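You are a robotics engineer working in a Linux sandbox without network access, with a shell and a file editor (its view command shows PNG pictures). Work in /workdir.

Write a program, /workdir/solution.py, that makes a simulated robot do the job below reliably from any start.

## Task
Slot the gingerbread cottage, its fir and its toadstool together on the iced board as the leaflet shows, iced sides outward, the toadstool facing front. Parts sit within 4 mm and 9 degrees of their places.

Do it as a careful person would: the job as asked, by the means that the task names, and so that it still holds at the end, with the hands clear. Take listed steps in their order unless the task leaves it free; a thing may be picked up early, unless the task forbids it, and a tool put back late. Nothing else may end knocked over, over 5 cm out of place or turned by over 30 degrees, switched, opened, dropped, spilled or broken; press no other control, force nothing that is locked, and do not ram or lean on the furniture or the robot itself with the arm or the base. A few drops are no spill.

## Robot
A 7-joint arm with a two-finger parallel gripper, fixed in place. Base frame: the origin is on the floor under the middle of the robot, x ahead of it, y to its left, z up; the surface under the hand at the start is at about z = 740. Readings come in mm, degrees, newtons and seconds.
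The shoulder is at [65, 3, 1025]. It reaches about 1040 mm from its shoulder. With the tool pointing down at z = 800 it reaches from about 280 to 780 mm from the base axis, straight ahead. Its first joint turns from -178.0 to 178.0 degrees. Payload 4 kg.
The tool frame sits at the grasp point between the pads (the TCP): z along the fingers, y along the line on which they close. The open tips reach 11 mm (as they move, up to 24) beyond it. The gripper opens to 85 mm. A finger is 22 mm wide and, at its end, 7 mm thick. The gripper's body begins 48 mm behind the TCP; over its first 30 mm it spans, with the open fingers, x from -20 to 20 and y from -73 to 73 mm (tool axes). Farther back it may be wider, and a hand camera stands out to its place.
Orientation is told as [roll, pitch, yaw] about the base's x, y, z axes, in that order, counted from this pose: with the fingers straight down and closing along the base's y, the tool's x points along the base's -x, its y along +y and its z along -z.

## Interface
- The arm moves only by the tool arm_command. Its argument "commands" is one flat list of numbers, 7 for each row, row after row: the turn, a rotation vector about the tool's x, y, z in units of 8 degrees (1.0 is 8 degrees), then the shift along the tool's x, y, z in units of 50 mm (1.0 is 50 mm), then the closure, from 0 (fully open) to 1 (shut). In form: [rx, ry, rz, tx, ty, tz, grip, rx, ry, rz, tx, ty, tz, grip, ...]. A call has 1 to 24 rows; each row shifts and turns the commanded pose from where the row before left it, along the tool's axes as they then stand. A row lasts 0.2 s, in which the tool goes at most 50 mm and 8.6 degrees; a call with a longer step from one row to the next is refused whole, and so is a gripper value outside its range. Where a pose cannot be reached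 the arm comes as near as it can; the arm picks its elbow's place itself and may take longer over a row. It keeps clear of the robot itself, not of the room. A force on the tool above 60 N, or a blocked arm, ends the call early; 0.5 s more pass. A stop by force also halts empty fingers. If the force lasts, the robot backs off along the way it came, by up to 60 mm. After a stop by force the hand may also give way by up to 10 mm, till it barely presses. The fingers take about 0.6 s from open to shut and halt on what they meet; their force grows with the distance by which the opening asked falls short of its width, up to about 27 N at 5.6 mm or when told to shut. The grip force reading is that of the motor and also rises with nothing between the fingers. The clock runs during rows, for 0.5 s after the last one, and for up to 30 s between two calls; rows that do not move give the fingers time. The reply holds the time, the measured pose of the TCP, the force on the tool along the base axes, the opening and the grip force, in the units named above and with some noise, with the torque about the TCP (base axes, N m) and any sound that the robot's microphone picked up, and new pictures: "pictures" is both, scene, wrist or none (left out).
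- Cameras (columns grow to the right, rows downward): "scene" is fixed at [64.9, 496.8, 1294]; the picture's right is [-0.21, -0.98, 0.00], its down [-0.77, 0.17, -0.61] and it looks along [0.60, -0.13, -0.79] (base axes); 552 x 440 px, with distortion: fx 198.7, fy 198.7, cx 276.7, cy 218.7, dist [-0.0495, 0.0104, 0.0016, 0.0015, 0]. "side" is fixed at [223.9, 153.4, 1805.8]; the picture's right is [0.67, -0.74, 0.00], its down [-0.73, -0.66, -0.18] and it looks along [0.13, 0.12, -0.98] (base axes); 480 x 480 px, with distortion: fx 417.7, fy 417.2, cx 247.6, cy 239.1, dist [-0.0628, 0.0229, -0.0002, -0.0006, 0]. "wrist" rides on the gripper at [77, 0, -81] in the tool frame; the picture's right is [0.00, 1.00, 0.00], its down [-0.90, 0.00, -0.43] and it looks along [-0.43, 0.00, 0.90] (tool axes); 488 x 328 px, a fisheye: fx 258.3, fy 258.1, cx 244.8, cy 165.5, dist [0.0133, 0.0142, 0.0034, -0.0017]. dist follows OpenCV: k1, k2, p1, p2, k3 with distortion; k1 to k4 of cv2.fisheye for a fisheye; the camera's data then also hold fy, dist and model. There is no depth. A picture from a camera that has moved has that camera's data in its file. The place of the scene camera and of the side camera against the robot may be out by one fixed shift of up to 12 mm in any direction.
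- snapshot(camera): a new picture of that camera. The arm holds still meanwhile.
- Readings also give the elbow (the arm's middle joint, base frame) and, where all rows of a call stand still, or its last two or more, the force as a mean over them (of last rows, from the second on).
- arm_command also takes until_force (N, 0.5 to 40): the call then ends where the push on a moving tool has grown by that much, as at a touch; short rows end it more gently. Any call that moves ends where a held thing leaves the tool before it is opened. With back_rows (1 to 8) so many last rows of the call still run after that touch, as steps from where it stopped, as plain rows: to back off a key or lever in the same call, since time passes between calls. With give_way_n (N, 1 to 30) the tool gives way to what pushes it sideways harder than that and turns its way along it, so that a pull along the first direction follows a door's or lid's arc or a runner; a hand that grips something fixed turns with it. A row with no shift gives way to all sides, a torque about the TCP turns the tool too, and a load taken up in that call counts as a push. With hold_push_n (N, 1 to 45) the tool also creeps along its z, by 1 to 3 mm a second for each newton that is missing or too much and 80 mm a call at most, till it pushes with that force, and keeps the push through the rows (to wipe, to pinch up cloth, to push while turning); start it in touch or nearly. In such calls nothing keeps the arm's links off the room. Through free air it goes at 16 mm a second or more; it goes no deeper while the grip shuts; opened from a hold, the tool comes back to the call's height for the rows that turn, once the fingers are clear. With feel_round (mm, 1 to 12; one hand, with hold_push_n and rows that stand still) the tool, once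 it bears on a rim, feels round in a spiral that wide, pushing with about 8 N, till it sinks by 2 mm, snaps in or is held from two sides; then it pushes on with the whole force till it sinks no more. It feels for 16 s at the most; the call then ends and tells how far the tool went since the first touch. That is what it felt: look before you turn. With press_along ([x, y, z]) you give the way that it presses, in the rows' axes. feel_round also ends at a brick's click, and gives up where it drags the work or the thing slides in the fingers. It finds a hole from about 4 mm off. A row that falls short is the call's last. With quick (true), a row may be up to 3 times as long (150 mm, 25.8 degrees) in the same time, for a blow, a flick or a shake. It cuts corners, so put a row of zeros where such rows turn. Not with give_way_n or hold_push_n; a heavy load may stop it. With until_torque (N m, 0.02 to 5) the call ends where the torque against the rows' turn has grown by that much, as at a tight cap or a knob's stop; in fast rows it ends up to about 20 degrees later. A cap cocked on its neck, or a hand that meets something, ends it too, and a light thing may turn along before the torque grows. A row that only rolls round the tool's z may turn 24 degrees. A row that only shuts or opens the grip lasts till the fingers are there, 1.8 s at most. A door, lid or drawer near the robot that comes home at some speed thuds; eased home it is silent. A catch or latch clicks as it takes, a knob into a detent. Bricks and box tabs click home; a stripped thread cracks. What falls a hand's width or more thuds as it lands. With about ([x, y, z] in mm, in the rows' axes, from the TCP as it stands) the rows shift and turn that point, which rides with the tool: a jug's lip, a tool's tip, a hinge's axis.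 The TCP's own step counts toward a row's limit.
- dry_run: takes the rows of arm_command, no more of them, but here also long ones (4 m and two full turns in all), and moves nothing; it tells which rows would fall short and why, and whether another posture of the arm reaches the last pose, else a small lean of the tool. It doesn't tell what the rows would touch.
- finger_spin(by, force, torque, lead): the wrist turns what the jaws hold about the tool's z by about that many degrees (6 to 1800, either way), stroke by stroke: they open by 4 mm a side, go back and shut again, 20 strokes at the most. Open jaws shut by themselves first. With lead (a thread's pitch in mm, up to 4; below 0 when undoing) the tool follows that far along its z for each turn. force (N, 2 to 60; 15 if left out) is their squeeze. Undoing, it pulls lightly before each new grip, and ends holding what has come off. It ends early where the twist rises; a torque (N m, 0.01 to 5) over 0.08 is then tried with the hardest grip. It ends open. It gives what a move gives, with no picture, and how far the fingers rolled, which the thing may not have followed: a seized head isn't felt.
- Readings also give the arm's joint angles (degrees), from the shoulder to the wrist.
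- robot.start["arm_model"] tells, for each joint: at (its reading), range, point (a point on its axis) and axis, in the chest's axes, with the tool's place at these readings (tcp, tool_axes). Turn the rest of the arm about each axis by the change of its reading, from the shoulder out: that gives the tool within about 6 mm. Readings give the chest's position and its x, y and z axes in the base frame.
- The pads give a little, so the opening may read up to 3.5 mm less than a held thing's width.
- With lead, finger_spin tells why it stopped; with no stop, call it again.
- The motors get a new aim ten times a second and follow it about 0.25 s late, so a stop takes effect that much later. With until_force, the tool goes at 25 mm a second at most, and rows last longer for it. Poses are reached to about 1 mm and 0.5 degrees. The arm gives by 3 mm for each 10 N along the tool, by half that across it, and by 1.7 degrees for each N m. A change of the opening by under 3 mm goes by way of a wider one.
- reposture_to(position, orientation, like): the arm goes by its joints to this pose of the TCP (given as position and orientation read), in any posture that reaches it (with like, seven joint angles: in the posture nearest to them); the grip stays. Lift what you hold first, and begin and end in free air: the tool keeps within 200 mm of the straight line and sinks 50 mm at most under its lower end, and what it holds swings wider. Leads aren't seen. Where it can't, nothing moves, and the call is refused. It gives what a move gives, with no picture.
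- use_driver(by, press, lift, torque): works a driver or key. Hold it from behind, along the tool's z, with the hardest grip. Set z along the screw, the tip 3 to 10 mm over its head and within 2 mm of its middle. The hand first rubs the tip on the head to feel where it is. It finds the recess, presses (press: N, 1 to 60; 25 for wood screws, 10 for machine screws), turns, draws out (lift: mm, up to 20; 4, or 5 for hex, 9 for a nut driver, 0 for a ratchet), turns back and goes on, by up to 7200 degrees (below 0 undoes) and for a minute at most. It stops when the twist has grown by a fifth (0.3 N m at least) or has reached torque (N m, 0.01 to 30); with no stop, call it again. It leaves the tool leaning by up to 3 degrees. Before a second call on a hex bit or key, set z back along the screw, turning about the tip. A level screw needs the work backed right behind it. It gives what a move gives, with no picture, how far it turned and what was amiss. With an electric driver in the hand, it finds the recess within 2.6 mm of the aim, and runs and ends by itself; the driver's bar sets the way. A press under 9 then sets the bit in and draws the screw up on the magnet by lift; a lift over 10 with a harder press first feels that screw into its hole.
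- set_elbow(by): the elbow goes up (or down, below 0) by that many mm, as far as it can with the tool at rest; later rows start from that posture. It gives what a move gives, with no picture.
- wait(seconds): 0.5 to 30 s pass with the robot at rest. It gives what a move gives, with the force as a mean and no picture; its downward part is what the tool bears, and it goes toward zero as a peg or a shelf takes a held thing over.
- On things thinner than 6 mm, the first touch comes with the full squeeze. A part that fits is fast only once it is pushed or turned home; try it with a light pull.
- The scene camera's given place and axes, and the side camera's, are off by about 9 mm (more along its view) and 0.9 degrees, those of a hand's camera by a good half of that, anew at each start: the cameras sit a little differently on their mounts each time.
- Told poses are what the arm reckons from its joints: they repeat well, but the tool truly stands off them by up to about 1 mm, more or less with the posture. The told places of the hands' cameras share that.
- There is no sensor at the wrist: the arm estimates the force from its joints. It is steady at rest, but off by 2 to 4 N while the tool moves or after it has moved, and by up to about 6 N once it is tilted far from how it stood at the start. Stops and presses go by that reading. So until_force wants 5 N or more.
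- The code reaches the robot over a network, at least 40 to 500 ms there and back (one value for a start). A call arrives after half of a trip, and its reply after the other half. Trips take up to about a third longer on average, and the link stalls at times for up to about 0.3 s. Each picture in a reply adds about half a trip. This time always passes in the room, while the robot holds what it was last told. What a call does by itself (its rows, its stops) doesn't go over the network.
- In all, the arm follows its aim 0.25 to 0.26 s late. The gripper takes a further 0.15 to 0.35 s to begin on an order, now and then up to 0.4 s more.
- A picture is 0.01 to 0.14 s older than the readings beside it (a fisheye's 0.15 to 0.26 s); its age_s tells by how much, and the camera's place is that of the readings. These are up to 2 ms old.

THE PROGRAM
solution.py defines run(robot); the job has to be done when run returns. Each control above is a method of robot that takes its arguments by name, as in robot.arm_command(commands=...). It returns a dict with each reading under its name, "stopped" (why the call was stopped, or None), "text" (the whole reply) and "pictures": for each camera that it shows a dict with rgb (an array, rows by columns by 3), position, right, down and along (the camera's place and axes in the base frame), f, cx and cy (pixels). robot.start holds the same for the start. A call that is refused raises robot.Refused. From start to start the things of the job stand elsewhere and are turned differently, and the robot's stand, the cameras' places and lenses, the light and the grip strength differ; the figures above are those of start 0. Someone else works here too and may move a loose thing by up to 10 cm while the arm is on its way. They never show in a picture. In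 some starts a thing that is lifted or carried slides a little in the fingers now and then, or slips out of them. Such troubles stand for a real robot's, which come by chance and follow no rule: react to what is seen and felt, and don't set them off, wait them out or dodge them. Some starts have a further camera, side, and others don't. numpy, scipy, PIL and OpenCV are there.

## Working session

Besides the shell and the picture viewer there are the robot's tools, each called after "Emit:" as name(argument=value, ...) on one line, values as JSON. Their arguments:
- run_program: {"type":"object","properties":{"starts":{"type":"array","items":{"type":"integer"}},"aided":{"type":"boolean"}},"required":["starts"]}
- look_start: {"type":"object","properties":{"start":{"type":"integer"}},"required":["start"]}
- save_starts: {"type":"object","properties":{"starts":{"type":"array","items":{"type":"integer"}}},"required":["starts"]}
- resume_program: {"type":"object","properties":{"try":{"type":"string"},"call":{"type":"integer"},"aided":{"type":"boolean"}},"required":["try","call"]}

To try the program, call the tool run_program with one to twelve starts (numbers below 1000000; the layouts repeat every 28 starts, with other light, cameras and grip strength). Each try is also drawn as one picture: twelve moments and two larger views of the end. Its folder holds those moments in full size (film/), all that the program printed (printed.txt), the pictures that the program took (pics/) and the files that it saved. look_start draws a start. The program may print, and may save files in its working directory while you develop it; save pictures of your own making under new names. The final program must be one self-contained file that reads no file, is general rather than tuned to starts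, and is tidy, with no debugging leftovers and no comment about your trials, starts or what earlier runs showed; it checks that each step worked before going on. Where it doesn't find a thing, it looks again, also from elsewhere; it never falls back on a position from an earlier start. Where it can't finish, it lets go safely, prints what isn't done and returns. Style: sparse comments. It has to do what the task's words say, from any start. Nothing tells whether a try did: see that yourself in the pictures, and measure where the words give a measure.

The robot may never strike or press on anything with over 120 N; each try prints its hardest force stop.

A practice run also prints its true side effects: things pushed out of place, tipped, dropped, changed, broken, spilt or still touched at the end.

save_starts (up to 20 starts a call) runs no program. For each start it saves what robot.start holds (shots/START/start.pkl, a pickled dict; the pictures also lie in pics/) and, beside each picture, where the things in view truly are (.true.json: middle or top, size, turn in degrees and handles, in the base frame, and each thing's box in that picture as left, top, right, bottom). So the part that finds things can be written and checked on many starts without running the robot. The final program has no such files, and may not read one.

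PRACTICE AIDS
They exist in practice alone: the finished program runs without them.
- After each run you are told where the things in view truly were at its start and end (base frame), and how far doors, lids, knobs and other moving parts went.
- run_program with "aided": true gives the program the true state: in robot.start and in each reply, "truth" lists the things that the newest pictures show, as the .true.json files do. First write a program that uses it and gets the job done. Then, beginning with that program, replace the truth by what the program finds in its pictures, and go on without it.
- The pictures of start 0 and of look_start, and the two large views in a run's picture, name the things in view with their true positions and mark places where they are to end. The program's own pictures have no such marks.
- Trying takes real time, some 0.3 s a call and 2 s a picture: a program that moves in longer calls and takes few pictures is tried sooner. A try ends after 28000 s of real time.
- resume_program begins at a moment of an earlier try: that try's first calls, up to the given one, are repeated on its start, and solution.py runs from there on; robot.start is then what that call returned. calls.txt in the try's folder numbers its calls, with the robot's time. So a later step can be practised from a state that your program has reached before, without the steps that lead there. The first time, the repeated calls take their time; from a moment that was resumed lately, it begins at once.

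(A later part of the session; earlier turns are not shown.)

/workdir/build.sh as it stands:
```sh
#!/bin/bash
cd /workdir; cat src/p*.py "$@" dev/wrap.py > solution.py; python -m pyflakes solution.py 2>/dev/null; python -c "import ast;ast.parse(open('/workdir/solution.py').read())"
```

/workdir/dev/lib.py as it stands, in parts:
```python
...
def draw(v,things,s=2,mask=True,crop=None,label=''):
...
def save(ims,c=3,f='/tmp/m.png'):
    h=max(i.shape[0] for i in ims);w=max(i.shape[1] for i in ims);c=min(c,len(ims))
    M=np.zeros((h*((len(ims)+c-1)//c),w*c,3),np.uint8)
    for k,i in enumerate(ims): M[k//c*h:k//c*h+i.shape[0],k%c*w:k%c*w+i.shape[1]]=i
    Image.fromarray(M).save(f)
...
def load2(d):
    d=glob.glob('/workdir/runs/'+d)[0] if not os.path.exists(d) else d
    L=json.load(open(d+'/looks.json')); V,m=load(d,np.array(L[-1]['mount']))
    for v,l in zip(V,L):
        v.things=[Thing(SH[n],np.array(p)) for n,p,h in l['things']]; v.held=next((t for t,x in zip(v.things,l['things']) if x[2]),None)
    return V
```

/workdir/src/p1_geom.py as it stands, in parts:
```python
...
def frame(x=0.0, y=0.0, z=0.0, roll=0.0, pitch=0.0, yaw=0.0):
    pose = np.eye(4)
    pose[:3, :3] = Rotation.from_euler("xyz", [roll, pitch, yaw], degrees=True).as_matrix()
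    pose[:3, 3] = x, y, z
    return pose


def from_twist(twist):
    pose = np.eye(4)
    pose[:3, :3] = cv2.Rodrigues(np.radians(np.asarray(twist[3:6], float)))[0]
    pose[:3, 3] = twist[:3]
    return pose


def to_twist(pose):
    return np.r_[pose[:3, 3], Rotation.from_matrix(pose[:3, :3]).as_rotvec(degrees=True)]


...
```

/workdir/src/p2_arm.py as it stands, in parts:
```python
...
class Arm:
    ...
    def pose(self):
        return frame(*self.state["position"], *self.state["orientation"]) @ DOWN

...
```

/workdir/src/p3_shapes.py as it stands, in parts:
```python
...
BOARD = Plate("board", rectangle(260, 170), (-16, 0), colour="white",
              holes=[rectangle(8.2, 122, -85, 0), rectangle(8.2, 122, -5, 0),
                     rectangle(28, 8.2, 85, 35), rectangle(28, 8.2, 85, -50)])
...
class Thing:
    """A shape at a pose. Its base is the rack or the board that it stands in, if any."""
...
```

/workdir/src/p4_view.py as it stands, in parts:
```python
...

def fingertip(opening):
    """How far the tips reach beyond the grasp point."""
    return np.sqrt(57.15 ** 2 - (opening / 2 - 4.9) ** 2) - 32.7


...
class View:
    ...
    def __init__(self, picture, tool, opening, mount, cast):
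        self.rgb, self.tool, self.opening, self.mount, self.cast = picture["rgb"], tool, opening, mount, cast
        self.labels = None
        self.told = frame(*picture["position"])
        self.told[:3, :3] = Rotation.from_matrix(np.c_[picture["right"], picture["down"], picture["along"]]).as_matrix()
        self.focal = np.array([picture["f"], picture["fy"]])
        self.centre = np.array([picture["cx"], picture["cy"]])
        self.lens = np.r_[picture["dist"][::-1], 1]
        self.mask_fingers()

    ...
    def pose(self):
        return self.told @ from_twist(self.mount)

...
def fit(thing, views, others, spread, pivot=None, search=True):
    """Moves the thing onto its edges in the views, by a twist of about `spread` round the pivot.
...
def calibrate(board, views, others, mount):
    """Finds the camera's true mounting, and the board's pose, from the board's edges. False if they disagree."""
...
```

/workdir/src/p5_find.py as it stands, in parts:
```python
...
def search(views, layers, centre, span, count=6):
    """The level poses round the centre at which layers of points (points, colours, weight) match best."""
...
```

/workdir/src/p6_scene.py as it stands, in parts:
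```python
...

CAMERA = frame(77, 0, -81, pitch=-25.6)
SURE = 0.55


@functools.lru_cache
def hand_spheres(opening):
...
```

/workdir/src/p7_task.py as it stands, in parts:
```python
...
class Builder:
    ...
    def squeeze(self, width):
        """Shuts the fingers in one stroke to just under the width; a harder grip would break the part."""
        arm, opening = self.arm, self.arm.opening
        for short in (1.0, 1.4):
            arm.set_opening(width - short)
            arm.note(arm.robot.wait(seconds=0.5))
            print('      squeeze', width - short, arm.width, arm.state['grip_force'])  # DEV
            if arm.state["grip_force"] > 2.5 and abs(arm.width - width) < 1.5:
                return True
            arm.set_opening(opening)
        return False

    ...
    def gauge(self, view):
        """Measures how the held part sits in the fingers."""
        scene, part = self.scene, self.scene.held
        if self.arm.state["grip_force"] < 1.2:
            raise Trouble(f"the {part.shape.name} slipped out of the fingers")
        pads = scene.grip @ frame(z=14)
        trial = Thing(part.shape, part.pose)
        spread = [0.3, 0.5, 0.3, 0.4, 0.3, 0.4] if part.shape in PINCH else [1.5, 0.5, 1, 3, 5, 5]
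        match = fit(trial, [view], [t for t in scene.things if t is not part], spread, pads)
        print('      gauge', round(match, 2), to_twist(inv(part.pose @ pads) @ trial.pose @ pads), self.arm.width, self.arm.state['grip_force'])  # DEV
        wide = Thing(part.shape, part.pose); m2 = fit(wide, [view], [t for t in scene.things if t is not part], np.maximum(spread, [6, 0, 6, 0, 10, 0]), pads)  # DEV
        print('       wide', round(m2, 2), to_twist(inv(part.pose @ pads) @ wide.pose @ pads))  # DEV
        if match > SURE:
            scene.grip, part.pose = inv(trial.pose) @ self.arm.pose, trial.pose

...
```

View /tmp/m.png

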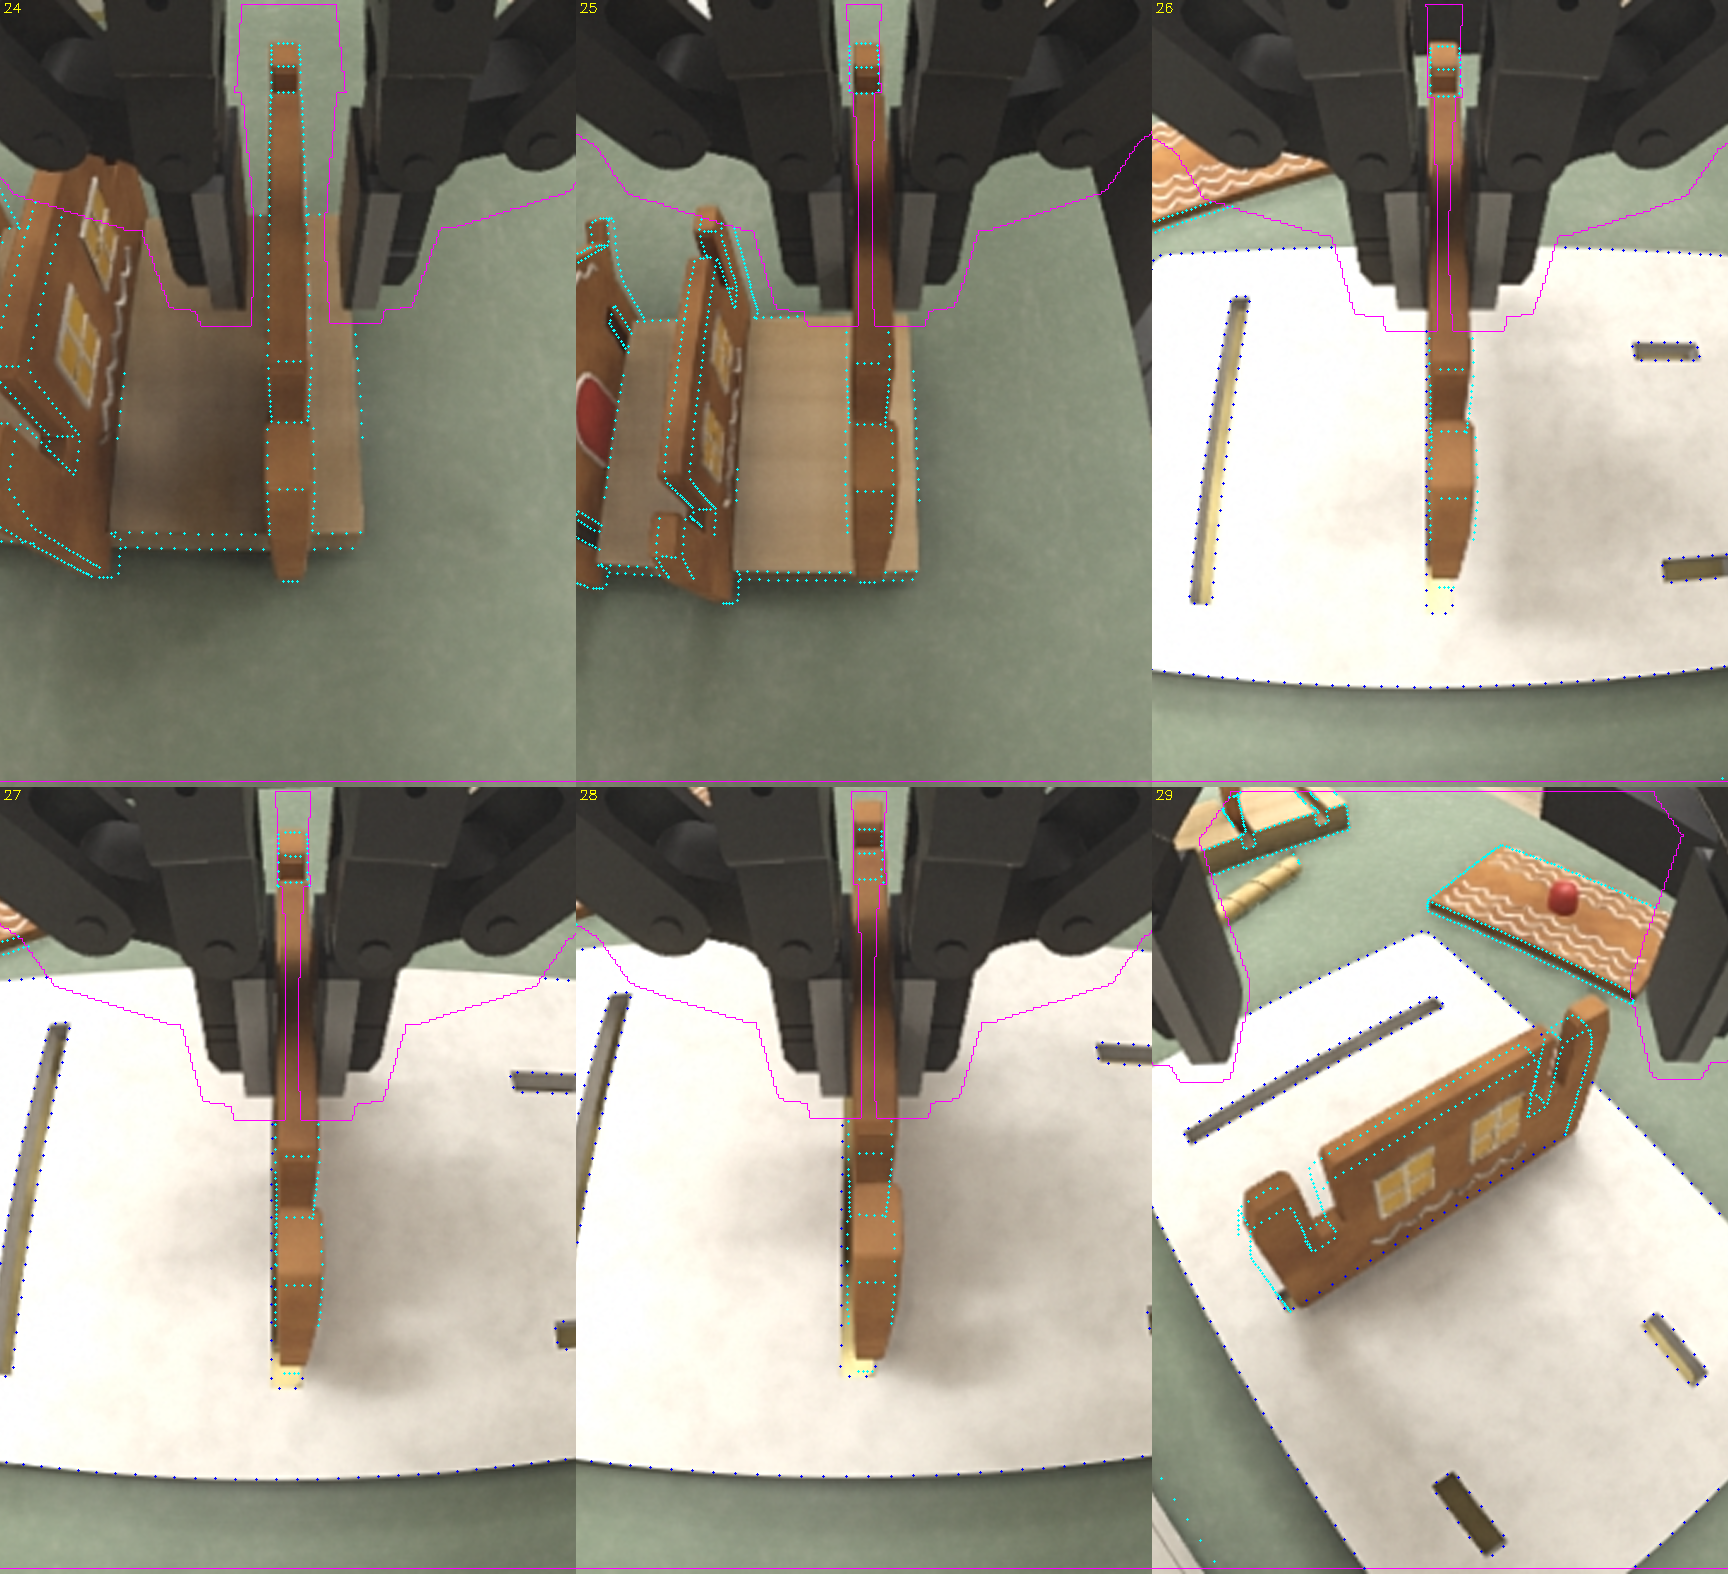

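```bash
cd /workdir/dev && python - <<'E'
from lib import *
V=load2('012_start6')
for k,v in enumerate(V[:32]):
    print(k,to_twist(inv(CAMERA)@inv(v.tool)@v.told),v.meta['position'],v.meta['orientation'])
E
cat ../runs/012_start6/pics/071_wrist.json; sed -n 70,76p ../runs/012_start6/calls.log | cut -c1-100;  grep "^T" ../runs/013_start8/calls.log | head -40 | paste - -
```

```text
0 [ 0.68  0.28 -0.85  0.07  0.11 89.94] [61.1, 561.0, 1091.2] [0.2, 11.9, 0.0]
1 [ 1.07 -0.25 -0.53  0.05  0.11 89.91] [340.7, 484.8, 1091.6] [0.4, 11.9, -30.0]
2 [ 0.36 -0.31 -0.45  0.19  0.01 90.28] [545.2, 280.0, 1091.4] [0.2, 12.3, -59.8]
3 [-0.09 -1.22 -0.35  0.03  0.08 89.89] [619.4, -0.3, 1090.2] [0.2, 12.4, -90.0]
4 [-0.72 -1.14 -0.51  0.08  0.13 89.97] [543.6, -279.4, 1089.1] [0.1, 12.4, -120.0]
5 [ 0.4   0.94 -0.58  0.03  0.04 89.97] [350.4, -243.2, 1089.0] [0.1, 11.7, 50.2]
6 [-0.66  1.01 -0.32  0.13  0.05 89.93] [437.4, -32.8, 1090.0] [0.0, 11.7, 85.0]
7 [-1.    0.8  -0.24  0.11  0.05 89.99] [388.2, 191.0, 1090.3] [-0.3, 11.8, 119.9]
8 [-1.12  0.51 -0.62  0.14  0.12 89.99] [218.8, 345.1, 1090.3] [-0.4, 11.7, 154.9]
9 [-1.26  0.95 -0.43  0.05  0.07 89.88] [437.2, 114.6, 861.4] [0.1, -3.6, 97.8]
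10 [-1.55  0.84 -0.38  0.13  0.01 89.98] [525.5, 213.7, 931.0] [-0.3, 20.3, 147.6]
11 [-1.13 -0.45  0.26  0.1   0.15 90.  ] [565.8, 164.0, 898.3] [-0.3, -11.5, -162.2]
12 [-0.59 -1.03 -0.19  0.08  0.1  90.  ] [559.4, 94.7, 860.8] [0.1, 20.8, -112.3]
13 [ 0.18 -0.85 -0.86  0.13  0.1  90.03] [417.3, 159.2, 923.3] [0.0, -3.3, -62.0]
14 [ 0.5  -1.1  -0.45  0.03  0.12 89.94] [504.7, 142.7, 844.6] [0.0, 4.8, -72.3]
15 [-0.89 -0.73  0.15  0.08  0.11 89.94] [492.5, -145.4, 906.3] [-0.1, -11.4, -150.7]
16 [-0.26 -1.29 -0.31  0.03  0.11 89.95] [446.2, -174.1, 916.8] [0.1, 12.7, -100.7]
17 [-0.1  -1.   -0.43  0.09  0.13 90.  ] [438.8, -118.7, 906.8] [0.2, -11.2, -80.6]
18 [-1.    0.18 -0.02  0.08  0.09 89.92] [489.5, 455.2, 908.4] [-0.2, -11.4, 141.2]
19 [-0.23 -1.16 -0.52  0.04  0.11 89.92] [448.5, 485.2, 919.6] [0.1, 12.8, -89.0]
20 [ 0.19 -0.52 -1.39  0.08  0.18 90.07] [407.0, 522.2, 908.5] [0.2, -11.2, -38.9]
21 [ 0.81 -0.29 -0.97  0.04  0.1  89.96] [363.1, 492.7, 876.4] [0.1, -3.5, -33.8]
22 [-0.9  -1.21 -0.26  0.09  0.12 89.92] [377.2, 496.3, 875.7] [-0.1, -3.3, -123.8]
23 [-0.12 -0.92 -0.61  0.11  0.1  90.01] [371.7, 486.8, 868.3] [0.1, 0.3, -89.0]
24 [-0.11 -0.8  -0.84  0.07  0.2  89.96] [371.9, 487.0, 823.7] [0.3, 0.3, -88.9]
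25 [-0.42 -1.   -0.58  0.06  0.23 89.98] [371.6, 486.9, 883.4] [0.3, 0.3, -88.9]
26 [-1.43 -0.34  0.01  0.1   0.08 89.89] [502.1, 137.1, 875.0] [-0.2, 0.3, 176.0]
27 [-1.59 -0.13 -0.13  0.11  0.08 89.88] [502.2, 137.4, 835.8] [-0.2, 0.3, 176.0]
28 [-1.29 -0.12  0.02  0.12  0.08 89.96] [503.0, 138.1, 821.5] [-0.5, 0.5, 176.1]
29 [-0.88 -0.97 -0.23  0.13  0.16 89.98] [506.9, 146.5, 871.3] [-0.2, -3.2, -129.2]
30 [-1.38  0.56 -0.23  0.09  0.13 89.94] [508.4, 131.7, 871.2] [-0.1, -3.8, 140.9]
31 [-0.53  1.3  -0.34  0.12  0.07 89.94] [502.0, 120.8, 965.8] [0.0, 12.4, 97.0]
70 arm_command 2 150.2 [371.6, 486.9, 883.4] [0.3, 0.3, -88.9] [0.7, 1.3, 0.1] 6.8 3.7 [42.5, 47.7, 
71 snapshot 0 
72 arm_command 20 155.6 [502.1, 137.1, 875.0] [-0.2, 0.3, 176.0] [-0.1, 1.7, 0.4] 6.8 4.0 [11.3, 31.
73 snapshot 0 
74 arm_command 6 158.1 [502.2, 137.4, 835.8] [-0.2, 0.3, 176.0] [1.3, 0.0, 0.4] 6.8 3.3 [10.8, 35.5,
75 snapshot 0 
76 arm_command 5 160.3 [502.2, 137.9, 836.3] [-0.5, 0.6, 176.2] [-0.2, 1.7, 0.8] 6.8 3.6 [10.7, 35.3
T 1 [ 0.3 -0.4 -0.3  0.1 -0.  -0. ]	T 2 [-21.8 -27.    0.6  -0.   -0.  -38.9]
T 3 [-1.   -0.7  -1.   -0.2   0.1   0.04]	T 5 [ 0.4  -0.87 -0.1  -0.03  0.14  0.22]
T 7 [ 0.83  0.7  -0.3   0.12  0.18  0.12]	T 9 [-0.1  -0.4  -1.4   0.4   0.1  -0.08]
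T 11 [-0.57 -0.2   0.4   0.05  0.08 -0.08]	T 14 [ 0.3  -0.14 -0.4  -0.06 -0.07  0.02]
T 16 [ 0.25  0.12 -0.1   0.12  0.19 -0.14]	T 18 [ 0.51  0.2   0.1  -0.1   0.17 -0.04]
T 20 [ 0.21 -0.3   0.2  -0.14  0.17 -0.04]	T 22 [-0.03 -0.27  0.06  0.02 -0.14  0.11]
T 24 [-0.09  0.72 -0.69 -0.    0.   -0.08]	T 26 [-0.24  0.01 -0.83  0.18 -0.09 -0.08]
T 28 [ 0.12  0.38 -0.85 -0.06 -0.12 -0.12]	T 30 [ 0.2   0.16 -0.07 -0.1   0.03 -0.09]
T 32 [-0.34  0.44 -0.13 -0.   -0.    0.12]	T 35 [-0.01  0.2  -0.15  0.22  0.04 -0.05]
T 37 [-0.19  0.5   0.04  0.08  0.06  0.23]	T 39 [-0.1   0.16 -0.45  0.11  0.09  0.21]
T 42 [-0.06  0.57 -0.23  0.   -0.    0.21]	T 44 [-0.04  0.28  0.36 -0.06 -0.08 -0.09]
T 46 [-0.04  0.1  -0.93 -0.15  0.17  0.19]	T 49 [-0.36 -0.29 -0.82  0.1   0.1  -0.17]
T 51 [-0.33 -0.14 -0.72  0.1  -0.   -0.16]	T 53 [ 0.16 -0.1  -0.37  0.1   0.02  0.03]
T 55 [-0.07  0.04 -0.03 -0.29 -0.03  0.11]	T 56 [-0.15 -0.44 -0.34 -0.29 -0.03  0.11]
T 57 [-0.01 -0.28 -0.1  -0.22 -0.12  0.12]	T 58 [-0.   -0.25 -0.19 -0.27 -0.04  0.12]
T 59 [ 0.   -0.22 -0.18 -0.21 -0.13  0.12]	T 61 [ 0.01 -0.2  -0.17 -0.26 -0.05  0.12]
T 62 [ 0.01 -0.18 -0.16 -0.26 -0.05  0.12]	T 63 [ 0.02 -0.16 -0.14 -0.25 -0.06  0.12]
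T 65 [ 0.02 -0.14 -0.14 -0.25 -0.06  0.12]	T 66 [ 0.02 -0.13 -0.13 -0.24 -0.06  0.12]
T 67 [ 0.02 -0.12 -0.12 -0.24 -0.06  0.12]	T 69 [ 0.02 -0.11 -0.11 -0.23 -0.07  0.12]
T 70 [ 0.02 -0.1  -0.11 -0.23 -0.07  0.11]	T 71 [ 0.02 -0.09 -0.1  -0.22 -0.07  0.11]cat: ../runs/012_start6/pics/071_wrist.json: No such file or directory
```

```bash
cd /workdir/dev && python - <<'E'
from lib import *
for r in ('012_start6','013_start0','013_start1','013_start8'):
    V=load2(r)
    A=np.vstack([np.c_[v.tool[:3,:3],np.eye(3)] for v in V]); y=np.concatenate([v.told[:3,3]-v.tool[:3,3] for v in V])
    x=np.linalg.lstsq(A,y,rcond=None)[0]; res=(y-A@x).reshape(-1,3)
    R=np.array([to_twist(inv(CAMERA@frame(yaw=90))@inv(v.tool)@v.told)[3:] for v in V])
    print(r,x,res.std(0),abs(res).max(0),R.mean(0),R.std(0),abs(R-R.mean(0)).max(0))
    print(np.round(norm(res,axis=1),1))
E
ls ../runs/012_start6/pics | tail -3; cat ../runs/012_start6/pics/$(ls ../runs/012_start6/pics | grep json | tail -1)
```

```text
012_start6 [ 76.89   0.04 -81.49  -1.08   0.21   0.14] [0.18 0.18 0.19] [0.45 0.47 0.39] [ 0.12  0.01 -0.04] [0.03 0.04 0.07] [0.07 0.13 0.32]
[0.1 0.5 0.5 0.3 0.2 0.2 0.3 0.2 0.5 0.6 0.4 0.2 0.3 0.1 0.5 0.2 0.3 0.3 0.4 0.2 0.4 0.3 0.3 0.1 0.3 0.3 0.3 0.2 0.1 0.1 0.2 0.3 0.2 0.2 0.4 0.2 0.4 0.4 0.  0.1 0.4 0.5 0.4 0.3 0.3]
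013_start0 [ 76.9    0.04 -81.03   0.73  -1.42   0.69] [0.15 0.17 0.17] [0.38 0.36 0.46] [ 0.11  0.04 -0.08] [0.03 0.03 0.04] [0.06 0.07 0.09]
[0.1 0.3 0.2 0.3 0.2 0.1 0.2 0.1 0.5 0.3 0.1 0.3 0.2 0.2 0.3 0.3 0.4 0.2 0.4 0.4 0.2 0.4 0.1 0.5 0.3 0.2 0.4 0.1 0.2 0.4 0.2 0.4 0.3 0.2 0.3 0.2 0.4 0.2 0.3 0.1 0.2 0.2]
013_start1 [ 76.87  -0.07 -81.35   1.35   0.58   0.33] [0.18 0.12 0.17] [0.44 0.27 0.38] [ 0.13  0.01 -0.03] [0.07 0.07 0.04] [0.15 0.13 0.09]
[0.4 0.2 0.2 0.2 0.2 0.  0.1 0.5 0.2 0.2 0.1 0.6 0.3 0.2 0.4 0.1 0.3 0.4 0.4 0.1 0.4 0.3 0.3 0.2 0.3 0.1 0.1 0.3 0.1 0.3 0.3 0.3 0.2 0.3 0.3 0.1 0.3 0.  0.3 0.3 0.2 0.1]
013_start8 [ 76.97  -0.   -81.25  -1.34   0.62   0.42] [0.19 0.2  0.19] [0.5  0.79 0.45] [ 0.11  0.01 -0.01] [0.05 0.04 0.04] [0.11 0.11 0.09]
[0.2 0.1 0.4 0.3 0.3 0.3 0.1 0.3 0.5 0.2 0.2 0.5 0.3 0.3 0.3 0.2 0.2 0.3 0.3 0.3 0.1 0.2 0.3 0.2 0.2 0.2 0.5 0.2 0.3 0.5 0.2 0.2 0.4 1.  0.2 0.4 0.3 0.3 0.2 0.2 0.4 0.6]
158_wrist.png
173_wrist.json
173_wrist.png
{"position": [423.9, 410.4, 905.8], "right": [-0.9999, -0.0177, -0.0004], "down": [-0.0161, 0.8986, 0.4386], "along": [-0.0074, 0.4386, -0.8987], "f": 258.3, "cx": 244.8, "cy": 165.5, "fy": 258.1, "dist": [0.0133, 0.0142, 0.0034, -0.0017], "model": "fisheye", "age_s": 0.178}
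```

```bash
cd /workdir/dev && export OMP_NUM_THREADS=1 && python - <<'E'
from lib import *
for r in ('012_start6','013_start0','013_start1','013_start8'):
  for w in (0,.5,1):
    V=load2(r); B=[t for t in V[15].things if t.shape is BOARD][0]
    for v in V:
        T=v.tool@CAMERA@frame(yaw=90); v.told=v.told@from_twist(w*to_twist(inv(v.told)@T))
    W=V[9:15]+(V[29:40] if r[2]=='2' else [])
    print(r,w,end=' '); calibrate(B,W,V[15].things,V[0].mount)
    D=[]
    for v in W:
        b=Thing(BOARD,B.pose); fit(b,[v],[],[1,1,1,0,0,.5],search=False); D.append(to_twist(inv(B.pose)@b.pose))
    print('    ',np.std(D,0),B.pose[:3,3])
E
```

```text
012_start6 0 calibrate 17 [ 1.71 -1.56 -2.8  -0.44  0.1   0.47 -0.02 -0.02 -0.14 -0.04  0.15] 0.9169470142977292
     [0.15 0.19 0.24 0.   0.   0.06] [502.04 141.29 755.87]
012_start6 0.5 calibrate 17 [ 1.77 -1.2  -3.01 -0.36  0.1   0.43 -0.17 -0.49 -0.16 -0.03  0.15] 0.9215851602023609
     [0.11 0.15 0.22 0.   0.   0.06] [502.5  141.11 755.85]
012_start6 1 calibrate 17 [ 1.83 -0.89 -3.35 -0.28  0.1   0.43 -0.3  -0.96 -0.07 -0.06  0.16] 0.9080509389164688
     [0.17 0.15 0.24 0.   0.   0.06] [502.96 140.95 755.95]
013_start0 0 calibrate 6 [ 3.66  5.36 -9.38 -0.06  0.4  -0.27 -0.02 -0.13  0.33  0.06  0.22] 0.9173967459324155
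     [0.26 0.31 0.32 0.   0.   0.05] [339.41 379.3  756.27]
013_start0 0.5 calibrate 6 [ 3.64  5.5  -9.27  0.02  0.43 -0.28  0.86 -0.25 -0.13  0.04  0.21] 0.9456589631480324
     [0.23 0.28 0.26 0.   0.   0.04] [338.99 380.09 755.81]
013_start0 1 calibrate 6 [ 3.82  5.65 -9.21  0.09  0.41 -0.27  1.73 -0.36 -0.47 -0.02  0.22] 0.9613114754098361
     [0.22 0.26 0.18 0.   0.   0.03] [338.59 380.87 755.48]
013_start1 0 calibrate 6 [ 3.58 -0.33 -4.74  0.13 -0.37 -0.09  0.02  0.03 -0.12 -0.    0.26] 0.9311814859926918
     [0.16 0.2  0.36 0.   0.   0.04] [364.55 440.92 755.44]
013_start1 0.5 calibrate 6 [ 3.58 -0.15 -5.08  0.17 -0.39 -0.11  0.82  0.19 -0.05 -0.02  0.26] 0.9336175395858709
     [0.16 0.2  0.38 0.   0.   0.04] [363.89 440.43 755.51]
013_start1 1 calibrate 6 [ 3.34 -0.02 -5.61  0.18 -0.36 -0.14  1.6   0.35  0.3   0.01  0.29] 0.9281314168377823
     [0.15 0.22 0.45 0.   0.   0.05] [363.26 439.96 755.85]
013_start8 0 calibrate 6 [ 4.4  -1.08 -2.88 -0.07 -0.13 -0.11 -0.    0.01 -0.   -0.    0.17] 0.9704797047970479
     [0.05 0.13 0.13 0.   0.   0.03] [259.77 377.6  755.95]
013_start8 0.5 calibrate 6 [ 4.34 -0.92 -3.17 -0.02 -0.13 -0.13  0.7   0.12 -0.03  0.    0.17] 0.974090067859346
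     [0.06 0.17 0.16 0.   0.   0.02] [260.35 377.2  755.92]
013_start8 1 calibrate 6 [ 4.1  -0.99 -3.47 -0.03 -0.08 -0.18  1.39  0.22  0.08  0.06  0.18] 0.9740863787375416
     [0.12 0.2  0.24 0.   0.   0.03] [260.91 376.79 756.03]
```

```bash
cd /workdir && python - <<'E'
s=open('src/p4_view.py').read()
s=s.replace('''        self.told = frame(*picture["position"])
        self.told[:3, :3] = Rotation.from_matrix(np.c_[picture["right"], picture["down"], picture["along"]]).as_matrix()
''','')
s=s.replace("return self.told @ from_twist(self.mount)","return self.tool @ PICTURE @ from_twist(self.mount)")
s=s.replace('''def fingertip(opening):''','''CAMERA = frame(77, 0, -81, pitch=-25.6)
PICTURE = CAMERA @ frame(yaw=90)


def fingertip(opening):''')
open('src/p4_view.py','w').write(s)
s=open('src/p6_scene.py').read()
s=s.replace("CAMERA = frame(77, 0, -81, pitch=-25.6)\n","")
open('src/p6_scene.py','w').write(s)
s=open('src/p7_task.py').read()
s=s.replace("for short in (1.0, 1.4):","for short in (0.7, 0.8, 0.8) if width < 8 else (1.0, 1.5, 2.0):").replace('arm.state["grip_force"] > 2.5 and','arm.state["grip_force"] > 1.5 and').replace('self.arm.state["grip_force"] < 1.2','self.arm.state["grip_force"] < 0.7')
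open('src/p7_task.py','w').write(s)
E
./build.sh
```

```text
(no output)
```

Emit:
run_program(starts=[6,8])

```text
start 6: the program ran to its end; ended at 525 s after 305 calls; force stops 0; side effects: gb roof broken; picture: runs/014_start6/film.png
truly, at the start (base frame, mm): iced cottage board middle [503.0, 140.0, 748.0], turned 86.0 degrees; gingerbread wall middle [374.0, 484.0, 785.0], turned -89.0 degrees; gingerbread gable middle [474.0, 486.0, 799.0], turned -89.0 degrees; gingerbread roof panel middle [329.0, 36.0, 751.0], turned 15.0 degrees; gingerbread wall middle [424.0, 485.0, 785.0], turned -89.0 degrees; gingerbread gable middle [524.0, 487.0, 799.0], turned -89.0 degrees; gingerbread roof panel middle [622.0, -171.0, 751.0], turned 18.0 degrees; wafer roll middle [477.0, -85.0, 746.0], turned -167.0 degrees; toadstool biscuit middle [423.0, -169.0, 779.0], turned -101.0 degrees; short fir biscuit middle [473.0, -178.0, 787.0], turned -101.0 degrees; pointed fir biscuit middle [522.0, -187.0, 795.0], turned -101.0 degrees; short biscuit rack middle [448.0, -173.0, 750.0], turned -101.0 degrees; cottage leaflet middle [736.0, 210.0, 873.0], turned -90.0 degrees
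truly, at the end (base frame, mm): iced cottage board middle [503.0, 140.0, 748.0], turned 86.0 degrees; gingerbread wall middle [503.0, 135.0, 781.0], turned 176.0 degrees; gingerbread gable middle [540.0, 92.0, 805.0], turned 86.0 degrees; gingerbread roof panel middle [496.0, 57.0, 838.0], turned 86.0 degrees; gingerbread wall middle [497.0, 55.0, 781.0], turned -4.0 degrees; gingerbread gable middle [459.0, 98.0, 805.0], turned -94.0 degrees; gingerbread roof panel middle [-10802.0, 4696.0, -59989.0], turned 18.0 degrees; wafer roll middle [477.0, -85.0, 746.0], turned -167.0 degrees; toadstool biscuit middle [423.0, -169.0, 779.0], turned -101.0 degrees; short fir biscuit middle [473.0, -178.0, 787.0], turned -101.0 degrees; pointed fir biscuit middle [522.0, -187.0, 795.0], turned -101.0 degrees; short biscuit rack middle [448.0, -173.0, 750.0], turned -101.0 degrees; upper fountain column middle [362.0, -405.0, 779.0], turned -90.0 degrees; fountain basin middle [522.0, -515.0, 760.0], turned -90.0 degrees; cottage leaflet middle [736.0, 210.0, 873.0], turned -90.0 degrees; lower fountain column middle [347.0, -490.0, 787.0], turned -90.0 degrees
EXC

start 8: the program ran to its end; ended at 658 s after 397 calls; force stops 0; side effects: gb roof is still touched; picture: runs/014_start8/film.png
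truly, at the start (base frame, mm): iced cottage board middle [261.0, 377.0, 748.0], turned -44.0 degrees; gingerbread wall middle [33.0, 463.0, 785.0], turned -36.0 degrees; gingerbread gable middle [91.0, 544.0, 799.0], turned -36.0 degrees; gingerbread roof panel middle [364.0, 187.0, 751.0], turned -41.0 degrees; gingerbread wall middle [62.0, 504.0, 785.0], turned -36.0 degrees; gingerbread gable middle [120.0, 585.0, 799.0], turned -36.0 degrees; gingerbread roof panel middle [591.0, 346.0, 751.0], turned 129.0 degrees; wafer roll middle [528.0, 39.0, 746.0], turned 174.0 degrees; toadstool biscuit middle [592.0, 162.0, 779.0], turned -56.0 degrees; short fir biscuit middle [633.0, 190.0, 787.0], turned -56.0 degrees; pointed fir biscuit middle [675.0, 218.0, 795.0], turned -56.0 degrees; cottage leaflet middle [444.0, 635.0, 873.0], turned -46.0 degrees; long biscuit rack middle [77.0, 524.0, 750.0], turned -36.0 degrees; short biscuit rack middle [613.0, 176.0, 750.0], turned -56.0 degrees
truly, at the end (base frame, mm): iced cottage board middle [261.0, 377.0, 748.0], turned -44.0 degrees; gingerbread wall middle [224.0, 412.0, 759.0], turned -134.0 degrees; gingerbread gable middle [203.0, 378.0, 812.0], turned -45.0 degrees; gingerbread roof panel middle [197.0, 438.0, 845.0], turned 135.0 degrees; gingerbread wall middle [259.0, 378.0, 781.0], turned 46.0 degrees; gingerbread gable middle [257.0, 435.0, 812.0], turned 136.0 degrees; gingerbread roof panel middle [591.0, 346.0, 751.0], turned 129.0 degrees; wafer roll middle [528.0, 39.0, 746.0], turned 174.0 degrees; toadstool biscuit middle [592.0, 162.0, 779.0], turned -56.0 degrees; short fir biscuit middle [633.0, 190.0, 787.0], turned -56.0 degrees; pointed fir biscuit middle [675.0, 218.0, 795.0],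 turned -56.0 degrees; long biscuit rack middle [77.0, 524.0, 750.0], turned -36.0 degrees; cottage leaflet middle [444.0, 635.0, 873.0], turned -46.0 degrees
EXC
```

```bash
cd /workdir && cat > dev/brief.py <<'E'
import sys,re,glob
f=glob.glob('/workdir/runs/'+sys.argv[1]+'/out.txt')[0]; secs=re.split(r'(?m)^(?===)',open(f).read())
pick=[int(x) for x in sys.argv[2].split(',')] if len(sys.argv)>2 and sys.argv[2]!='-' else range(1,len(secs))
drop=sys.argv[3] if len(sys.argv)>3 else 'find '
for k in pick:
    pic=''; hs=[]
    for l in secs[k].split('\n'):
        l=l.strip()
        if not l or re.search(drop,l): continue
        if l.startswith('[pic'): pic='#'+l.split()[1]+' '; continue
        if l.startswith('h '): hs.append(l.split()[1]+':'+l.split()[4].strip(']')); continue
        if hs: print(' '.join(hs)); hs=[]
        print(pic+re.sub(r'(?<![\d])0\.(?=\d)','.',re.sub(r' +',' ',l)).replace('[ ','[').replace(' ]',']')[:200]); pic=''
E
python dev/brief.py 014_start6 1,3,5,6;  python dev/brief.py 014_start8 1,2
```

```text
== wall call 45
#22 base long rack .8 [.29 -.16 -.01 -.04 -.39 .03]
refit wall 2 .9 [1.08 -.33 -.09 -.19 .37 .23]
plan .0 lean 0 1 pick [57.07 576.93 821.7 34.28 .07 .16] put [17.07 462.93 817.89 -20.92 -.25 .01]
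#23 refit wall 1 .98 [.05 -.2 -.11 .09 .08 -.05]
refit wall 3 .92 [-.06 .17 .06 -.05 -.09 .02]
settle 0 .48 [.34 .07 .46 .2 .07 .24]
#24 squeeze 6.3 6.8 3.3
offset [-.98 -.76 -.12 -.2 -.24 -.07] force [.6, .5, .9]
#25 gauge .95 [-.09 -.07 .19 -.09 .16 -.17] 6.8 3.2
wide .94 [.19 -.07 .57 -.14 -.4 -.18]
#26 gauge .9 [-.06 -.04 .07 -.12 .02 -.03] 6.8 3.8
wide .99 [.29 -.05 .24 -.09 -.5 -.02]
base board .96 [.46 -.1 -.08 .02 -.08 .08]
#27 gauge .86 [.03 .11 .08 -.02 .02 .07] 6.8 3.3
wide .87 [1.49 .17 -1.45 -.08 .91 .1]
base board .97 [-.23 .12 .16 .09 -.09 -.02]
settle 5 .24 [-.29 .08 -.38 .14 .06 .09]
13.0:0.8 11.5:0.5 10.0:0.1 8.5:3.2
BLOCKED 8.5
#28 gauge .93 [.06 -.06 .04 .08 -.06 -.01] 6.8 3.6
wide .94 [.1 -.06 .1 .08 -.18 -.01]
base board .97 [.01 -.19 .08 .02 0. -.04]
settle 11 .72 [-.19 -.26 -.15 .02 -.08 -.16]
13.0:1.1 11.5:1.0 10.0:-0.6 8.5:2.0 7.0:3.5 5.5:3.7 4.0:3.9 2.5:3.8 0.3:3.9
#31 base board .95 [.05 .23 .16 -.05 -.02 .01]
refit wall 2 .9 [-.56 -.31 .28 -.41 .04 .03]
RESULT wall [.66 .42] [-.56 -.31 .28 -.41 .04 .03]
== gable call 146
#43 base long rack .85 [-.15 .17 -.29 -.05 .05 -.02]
refit gable 2 .91 [-.36 .25 .6 -.4 .28 -.14]
plan .0 lean 0 0 pick [49.63 638.8 839.88 41.73 .12 -.04] put [10.99 488.61 846.13 -104.85 -.08 -.02]
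#44 refit gable 1 .92 [.46 -.12 .23 -.13 .05 .01]
refit gable 3 .89 [-.42 .14 -.2 .11 -.02 .01]
settle 1 .38 [-.2 -.2 -.11 .03 -.1 -.11]
#45 squeeze 6.3 6.8 .9
squeeze 6.2 6.8 3.1
offset [.21 -.39 .98 -.03 .11 .1] force [.3, .0, 1.1]
#46 gauge .83 [-.12 -.14 .02 -.11 -.03 .06] 6.8 3.6
wide .86 [.91 -.13 -1.23 -.09 -2.9 .03]
#47 gauge .86 [-.06 -.03 .07 .02 .04 -.08] 6.8 3.7
wide .91 [-.14 -.03 .82 .03 -.24 -.09]
base board .97 [-.11 -.39 .17 .03 -.04 .07]
#48 gauge .91 [-.04 -.01 .06 -.02 .03 -.01] 6.8 2.7
wide .95 [-.12 -0. .83 -.01 -.25 -.02]
base board .96 [-.16 .23 .01 .02 -.03 -0.]
settle 11 .61 [.17 .28 -.52 .2 -.16 -.12]
33.0:0.1 31.5:0.3 30.0:0.6 28.5:0.7 27.0:2.8 25.5:0.2 24.0:-0.4 22.5:0.5 20.0:1.3 17.6:0.6 15.1:0.9 12.6:1.8 10.2:1.0 7.7:0.9 5.2:0.5 2.8:1.1 0.3:2.6
#51 base board .93 [.46 -.18 .12 -.02 .02 -.04]
refit gable 2 .9 [.28 -.4 -.56 .07 .43 -.01]
RESULT gable [.71 .44] [.28 -.4 -.56 .07 .43 -.01]
== roof panel call 253
#63 refit roof panel 2 .99 [-2.02 -.17 -.42 0. -1.47 -.09]
plan 3.6 lean 0 1 pick [7.67 273.61 774.3 7.51 -.84 8.13] put [5.89 438.47 857.74 80.29 29.55 -5.14]
#64 refit roof panel 1 .98 [.7 .11 -.53 .01 1.61 .09]
refit roof panel 3 .86 [-.01 .07 .08 -.11 .26 .02]
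settle 1 .3 [-.39 -.09 -.33 -.24 -.16 -.11]
#65 squeeze 15.0 16.3 4.3
offset [-.61 .13 -.16 -.22 .16 .15] force [1.0, .6, .0]
#66 gauge .89 [-.32 -.04 .4 .15 -.19 .03] 16.3 4.2
wide .87 [-.33 -.05 .43 .14 -.16 .03]
#67 gauge .95 [.15 .09 .03 -.02 -.18 -.15] 16.3 4.9
wide .95 [.17 .09 .01 -.03 -.21 -.16]
base board 1.0 [.18 -.19 .07 -0. -0. -.01]
#68 gauge .88 [-.15 -.05 .02 -.05 .07 .09] 16.3 4.3
wide .88 [-.14 -.05 .03 -.04 .1 .08]
base board 1.0 [.17 -.15 -.09 -0. .04 .02]
settle 1 .35 [-.14 -.38 -.02 -.15 -.19 .04]
11.0:1.4 9.5:0.4 8.0:0.2 6.5:1.2 5.0:1.3 3.5:2.5 2.0:1.9 0.3:0.7
#71 base board .92 [-.43 .12 .22 .01 -.07 .01]
refit roof panel 2 .77 [-.11 -.62 -.46 .17 -.04 -.11]
RESULT roof panel [.78 .21] [-.11 -.62 -.46 .17 -.04 -.11]
== roof panel call 288
#73 refit roof panel 2 .84 [-.03 .03 -.06 0. -1.06 .13]
plan 3.0 lean 0 0 pick [-17.15 584.43 774.06 35.7 6.31 -8.93] put [18.24 466.62 857.92 67.91 -27.81 11.2]
#74 refit roof panel 1 .98 [-.09 -.16 -.22 .12 .32 -0.]
refit roof panel 3 .89 [.09 .12 .13 -.16 -.08 .03]
settle 0 .43 [.35 -.39 -.28 -.19 .19 .09]
#75 !! call 297 arm_command ['heard: crash', 'stopped in row 2: the held thing left the tool; the commanded pose is now the measured one'] stopped in row 2: the held thing left the tool; the commanded pos
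squeeze 15.0 15.1 .0
squeeze 14.5 13.9 .0
squeeze 14.0 13.9 .0
Traceback (most recent call last):
File "solution.py", line 1179, in run
try: _run(_R)
~~~~^^^^
File "solution.py", line 1148, in run
builder.build()
~~~~~~~~~~~~~^^
File "solution.py", line 1143, in build
self.fit_part(shape)
~~~~~~~~~~~~~^^^^^^^
File "solution.py", line 1130, in fit_part
key, turn = self.pick(part, goals)
~~~~~~~~~^^^^^^^^^^^^^
File "solution.py", line 1036, in pick
raise Trouble(f"the fingers got no hold of the {part.shape.name}")
<run_path>.Trouble: the fingers got no hold of the roof panel
cpu 33 pics 76
== wall call 46
#22 base long rack .7 [.94 -.35 -.05 -.03 -.01 -.05]
refit wall 2 .89 [.28 .31 -1.45 .4 -.12 .31]
plan .0 lean 0 0 pick [93.34 463.82 822.28 51.02 -.1 0.] put [72.21 457.82 818.15 -26.32 .02 .07]
#23 refit wall 1 .96 [-.02 -.2 .04 -.06 .12 -.08]
refit wall 3 .91 [0. .17 -.07 .1 -.11 .04]
settle 0 .29 [.09 .22 -.05 .1 -.05 .07]
#24 squeeze 6.3 6.8 2.2
offset [-.25 -.14 .75 -.1 -.07 .05] force [-1.5, -.3, 1.8]
#25 gauge .74 [-.01 .05 .11 -.06 .12 -.01] 6.8 2.4
wide .73 [-.45 0. .8 -.1 -0. -.04]
#26 gauge .94 [.02 .1 .07 -.52 .05 -.07] 6.8 1.8
wide .98 [-.26 .07 .59 -.54 -.22 -.08]
base board .97 [-.05 .01 .17 .01 -.05 .09]
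#27 gauge .92 [-.01 -.08 .03 -.05 -.02 .03] 6.8 2.2
wide .93 [-.19 -.1 .42 -.08 -.31 .01]
base board .99 [.29 -.02 .18 -.01 -.02 -.03]
settle 7 .3 [-.41 -.12 .48 .05 .27 -0.]
13.0:2.1 11.5:1.7 10.0:1.6 8.5:4.2
BLOCKED 8.5
#28 gauge .99 [-.18 .09 -.18 -.28 -.17 .03] 6.8 2.5
wide .99 [-.15 .1 -.35 -.28 -.28 .03]
base board .98 [-.18 .07 .05 .01 .04 -.02]
settle 6 .22 [.14 .17 .4 .03 -.01 .01]
13.0:1.4 11.5:1.4 10.0:1.4 8.5:2.4 7.0:4.0
BLOCKED 7.0
#29 gauge .72 [-.23 .26 -.09 -.74 .05 -.03] 6.8 2.0
wide .8 [1.63 .42 -2.03 -.57 -1.81 -0.]
base board .98 [-.21 .11 .25 -.01 -.06 .01]
settle 4 .28 [.2 -.1 .18 .04 .25 -.02]
13.0:2.2 11.5:1.9 10.0:2.3 8.5:2.1 7.0:4.7
BLOCKED 7.0
#30 gauge .66 [-.04 .18 -.04 -.8 -.03 -.09] 6.8 2.4
wide .82 [1.2 .29 -2.97 -.64 .54 -0.]
base board .98 [.05 .09 -.21 .02 .03 -0.]
settle 2 .21 [-.11 .1 .27 .11 .01 .09]
13.0:1.7 11.5:1.7 10.0:1.8 8.5:1.6 7.0:2.8 5.5:3.4 4.0:4.2 2.5:4.0 0.3:4.8
#33 base board .91 [.19 -.26 -.17 .04 .08 .03]
refit wall 2 .23 [.08 .32 -.83 -1.64 .12 -.38]
refit wall 2 .19 [.01 5.09 5.28 1.58 -.33 -.51]
#38 refit wall 2 .84 [.46 .1 -1.72 1.43 -.15 .27]
RESULT wall [40.04 88.31] [.54 10.83 2.3 -88.31 .14 .6]
== wall call 129
#40 base long rack .88 [-.53 .16 -0. 0. -.02 .15]
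refit wall 2 .89 [.05 -.09 -.07 -.18 .04 .06]
plan 2.3 lean 0 1 pick [89.76 503.57 822.14 -125.29 .05 .21] put [62.56 428.3 818.44 -16.59 0. 0.]
#41 refit wall 1 .94 [-.1 -.17 -.18 -0. -.11 -.11]
refit wall 3 .91 [.09 .29 .16 -.07 .05 .01]
settle 2 .29 [.33 -.03 .27 -.12 -.18 .12]
#42 squeeze 6.3 6.8 1.7
offset [.3 -.57 .52 -.12 -.02 -.18] force [-.3, 1.4, 2.5]
#43 gauge .84 [.02 -.04 .11 .28 .03 -.01] 6.8 2.0
wide .89 [.23 -.05 .68 .28 -.53 -.01]
#44 gauge .8 [-.01 .16 .12 -0. .04 .1] 6.8 2.0
wide .8 [-.19 .15 .55 -.02 -.18 .06]
base board .94 [-.15 .16 .1 .02 -.07 -.01]
#45 gauge .82 [-.04 -.06 .05 .06 .02 -.03] 6.8 2.0
wide .83 [.03 -.05 .31 .05 -.3 -.03]
base board .87 [.06 .18 -.04 -.03 -.04 .01]
settle 10 .28 [.49 -.17 -.3 -.15 .1 .03]
13.0:1.6 11.5:2.4 10.0:2.1 8.5:1.8 7.0:2.5 5.5:2.4 4.0:2.3 2.5:2.1 0.3:2.7
#48 base board .95 [.19 -.36 -.19 -.02 .01 -.06]
refit wall 2 .83 [.56 -.58 .49 .1 .08 .03]
RESULT wall [.97 .13] [.56 -.58 .49 .1 .08 .03]
```

```bash
cd /workdir/dev && python - <<'E'
from lib import *
V=load2('014_start8'); W=load2('014_start6')
c=[144,0,344,260]
save([draw(V[k],V[k].things,2.8,crop=c,label=k) for k in (27,28,31)]+[draw(W[k],W[k].things,2.8,crop=[144,60,344,320],mask=False,label=k) for k in (65,66,75)],3)
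E
```

```text
(no output)
```

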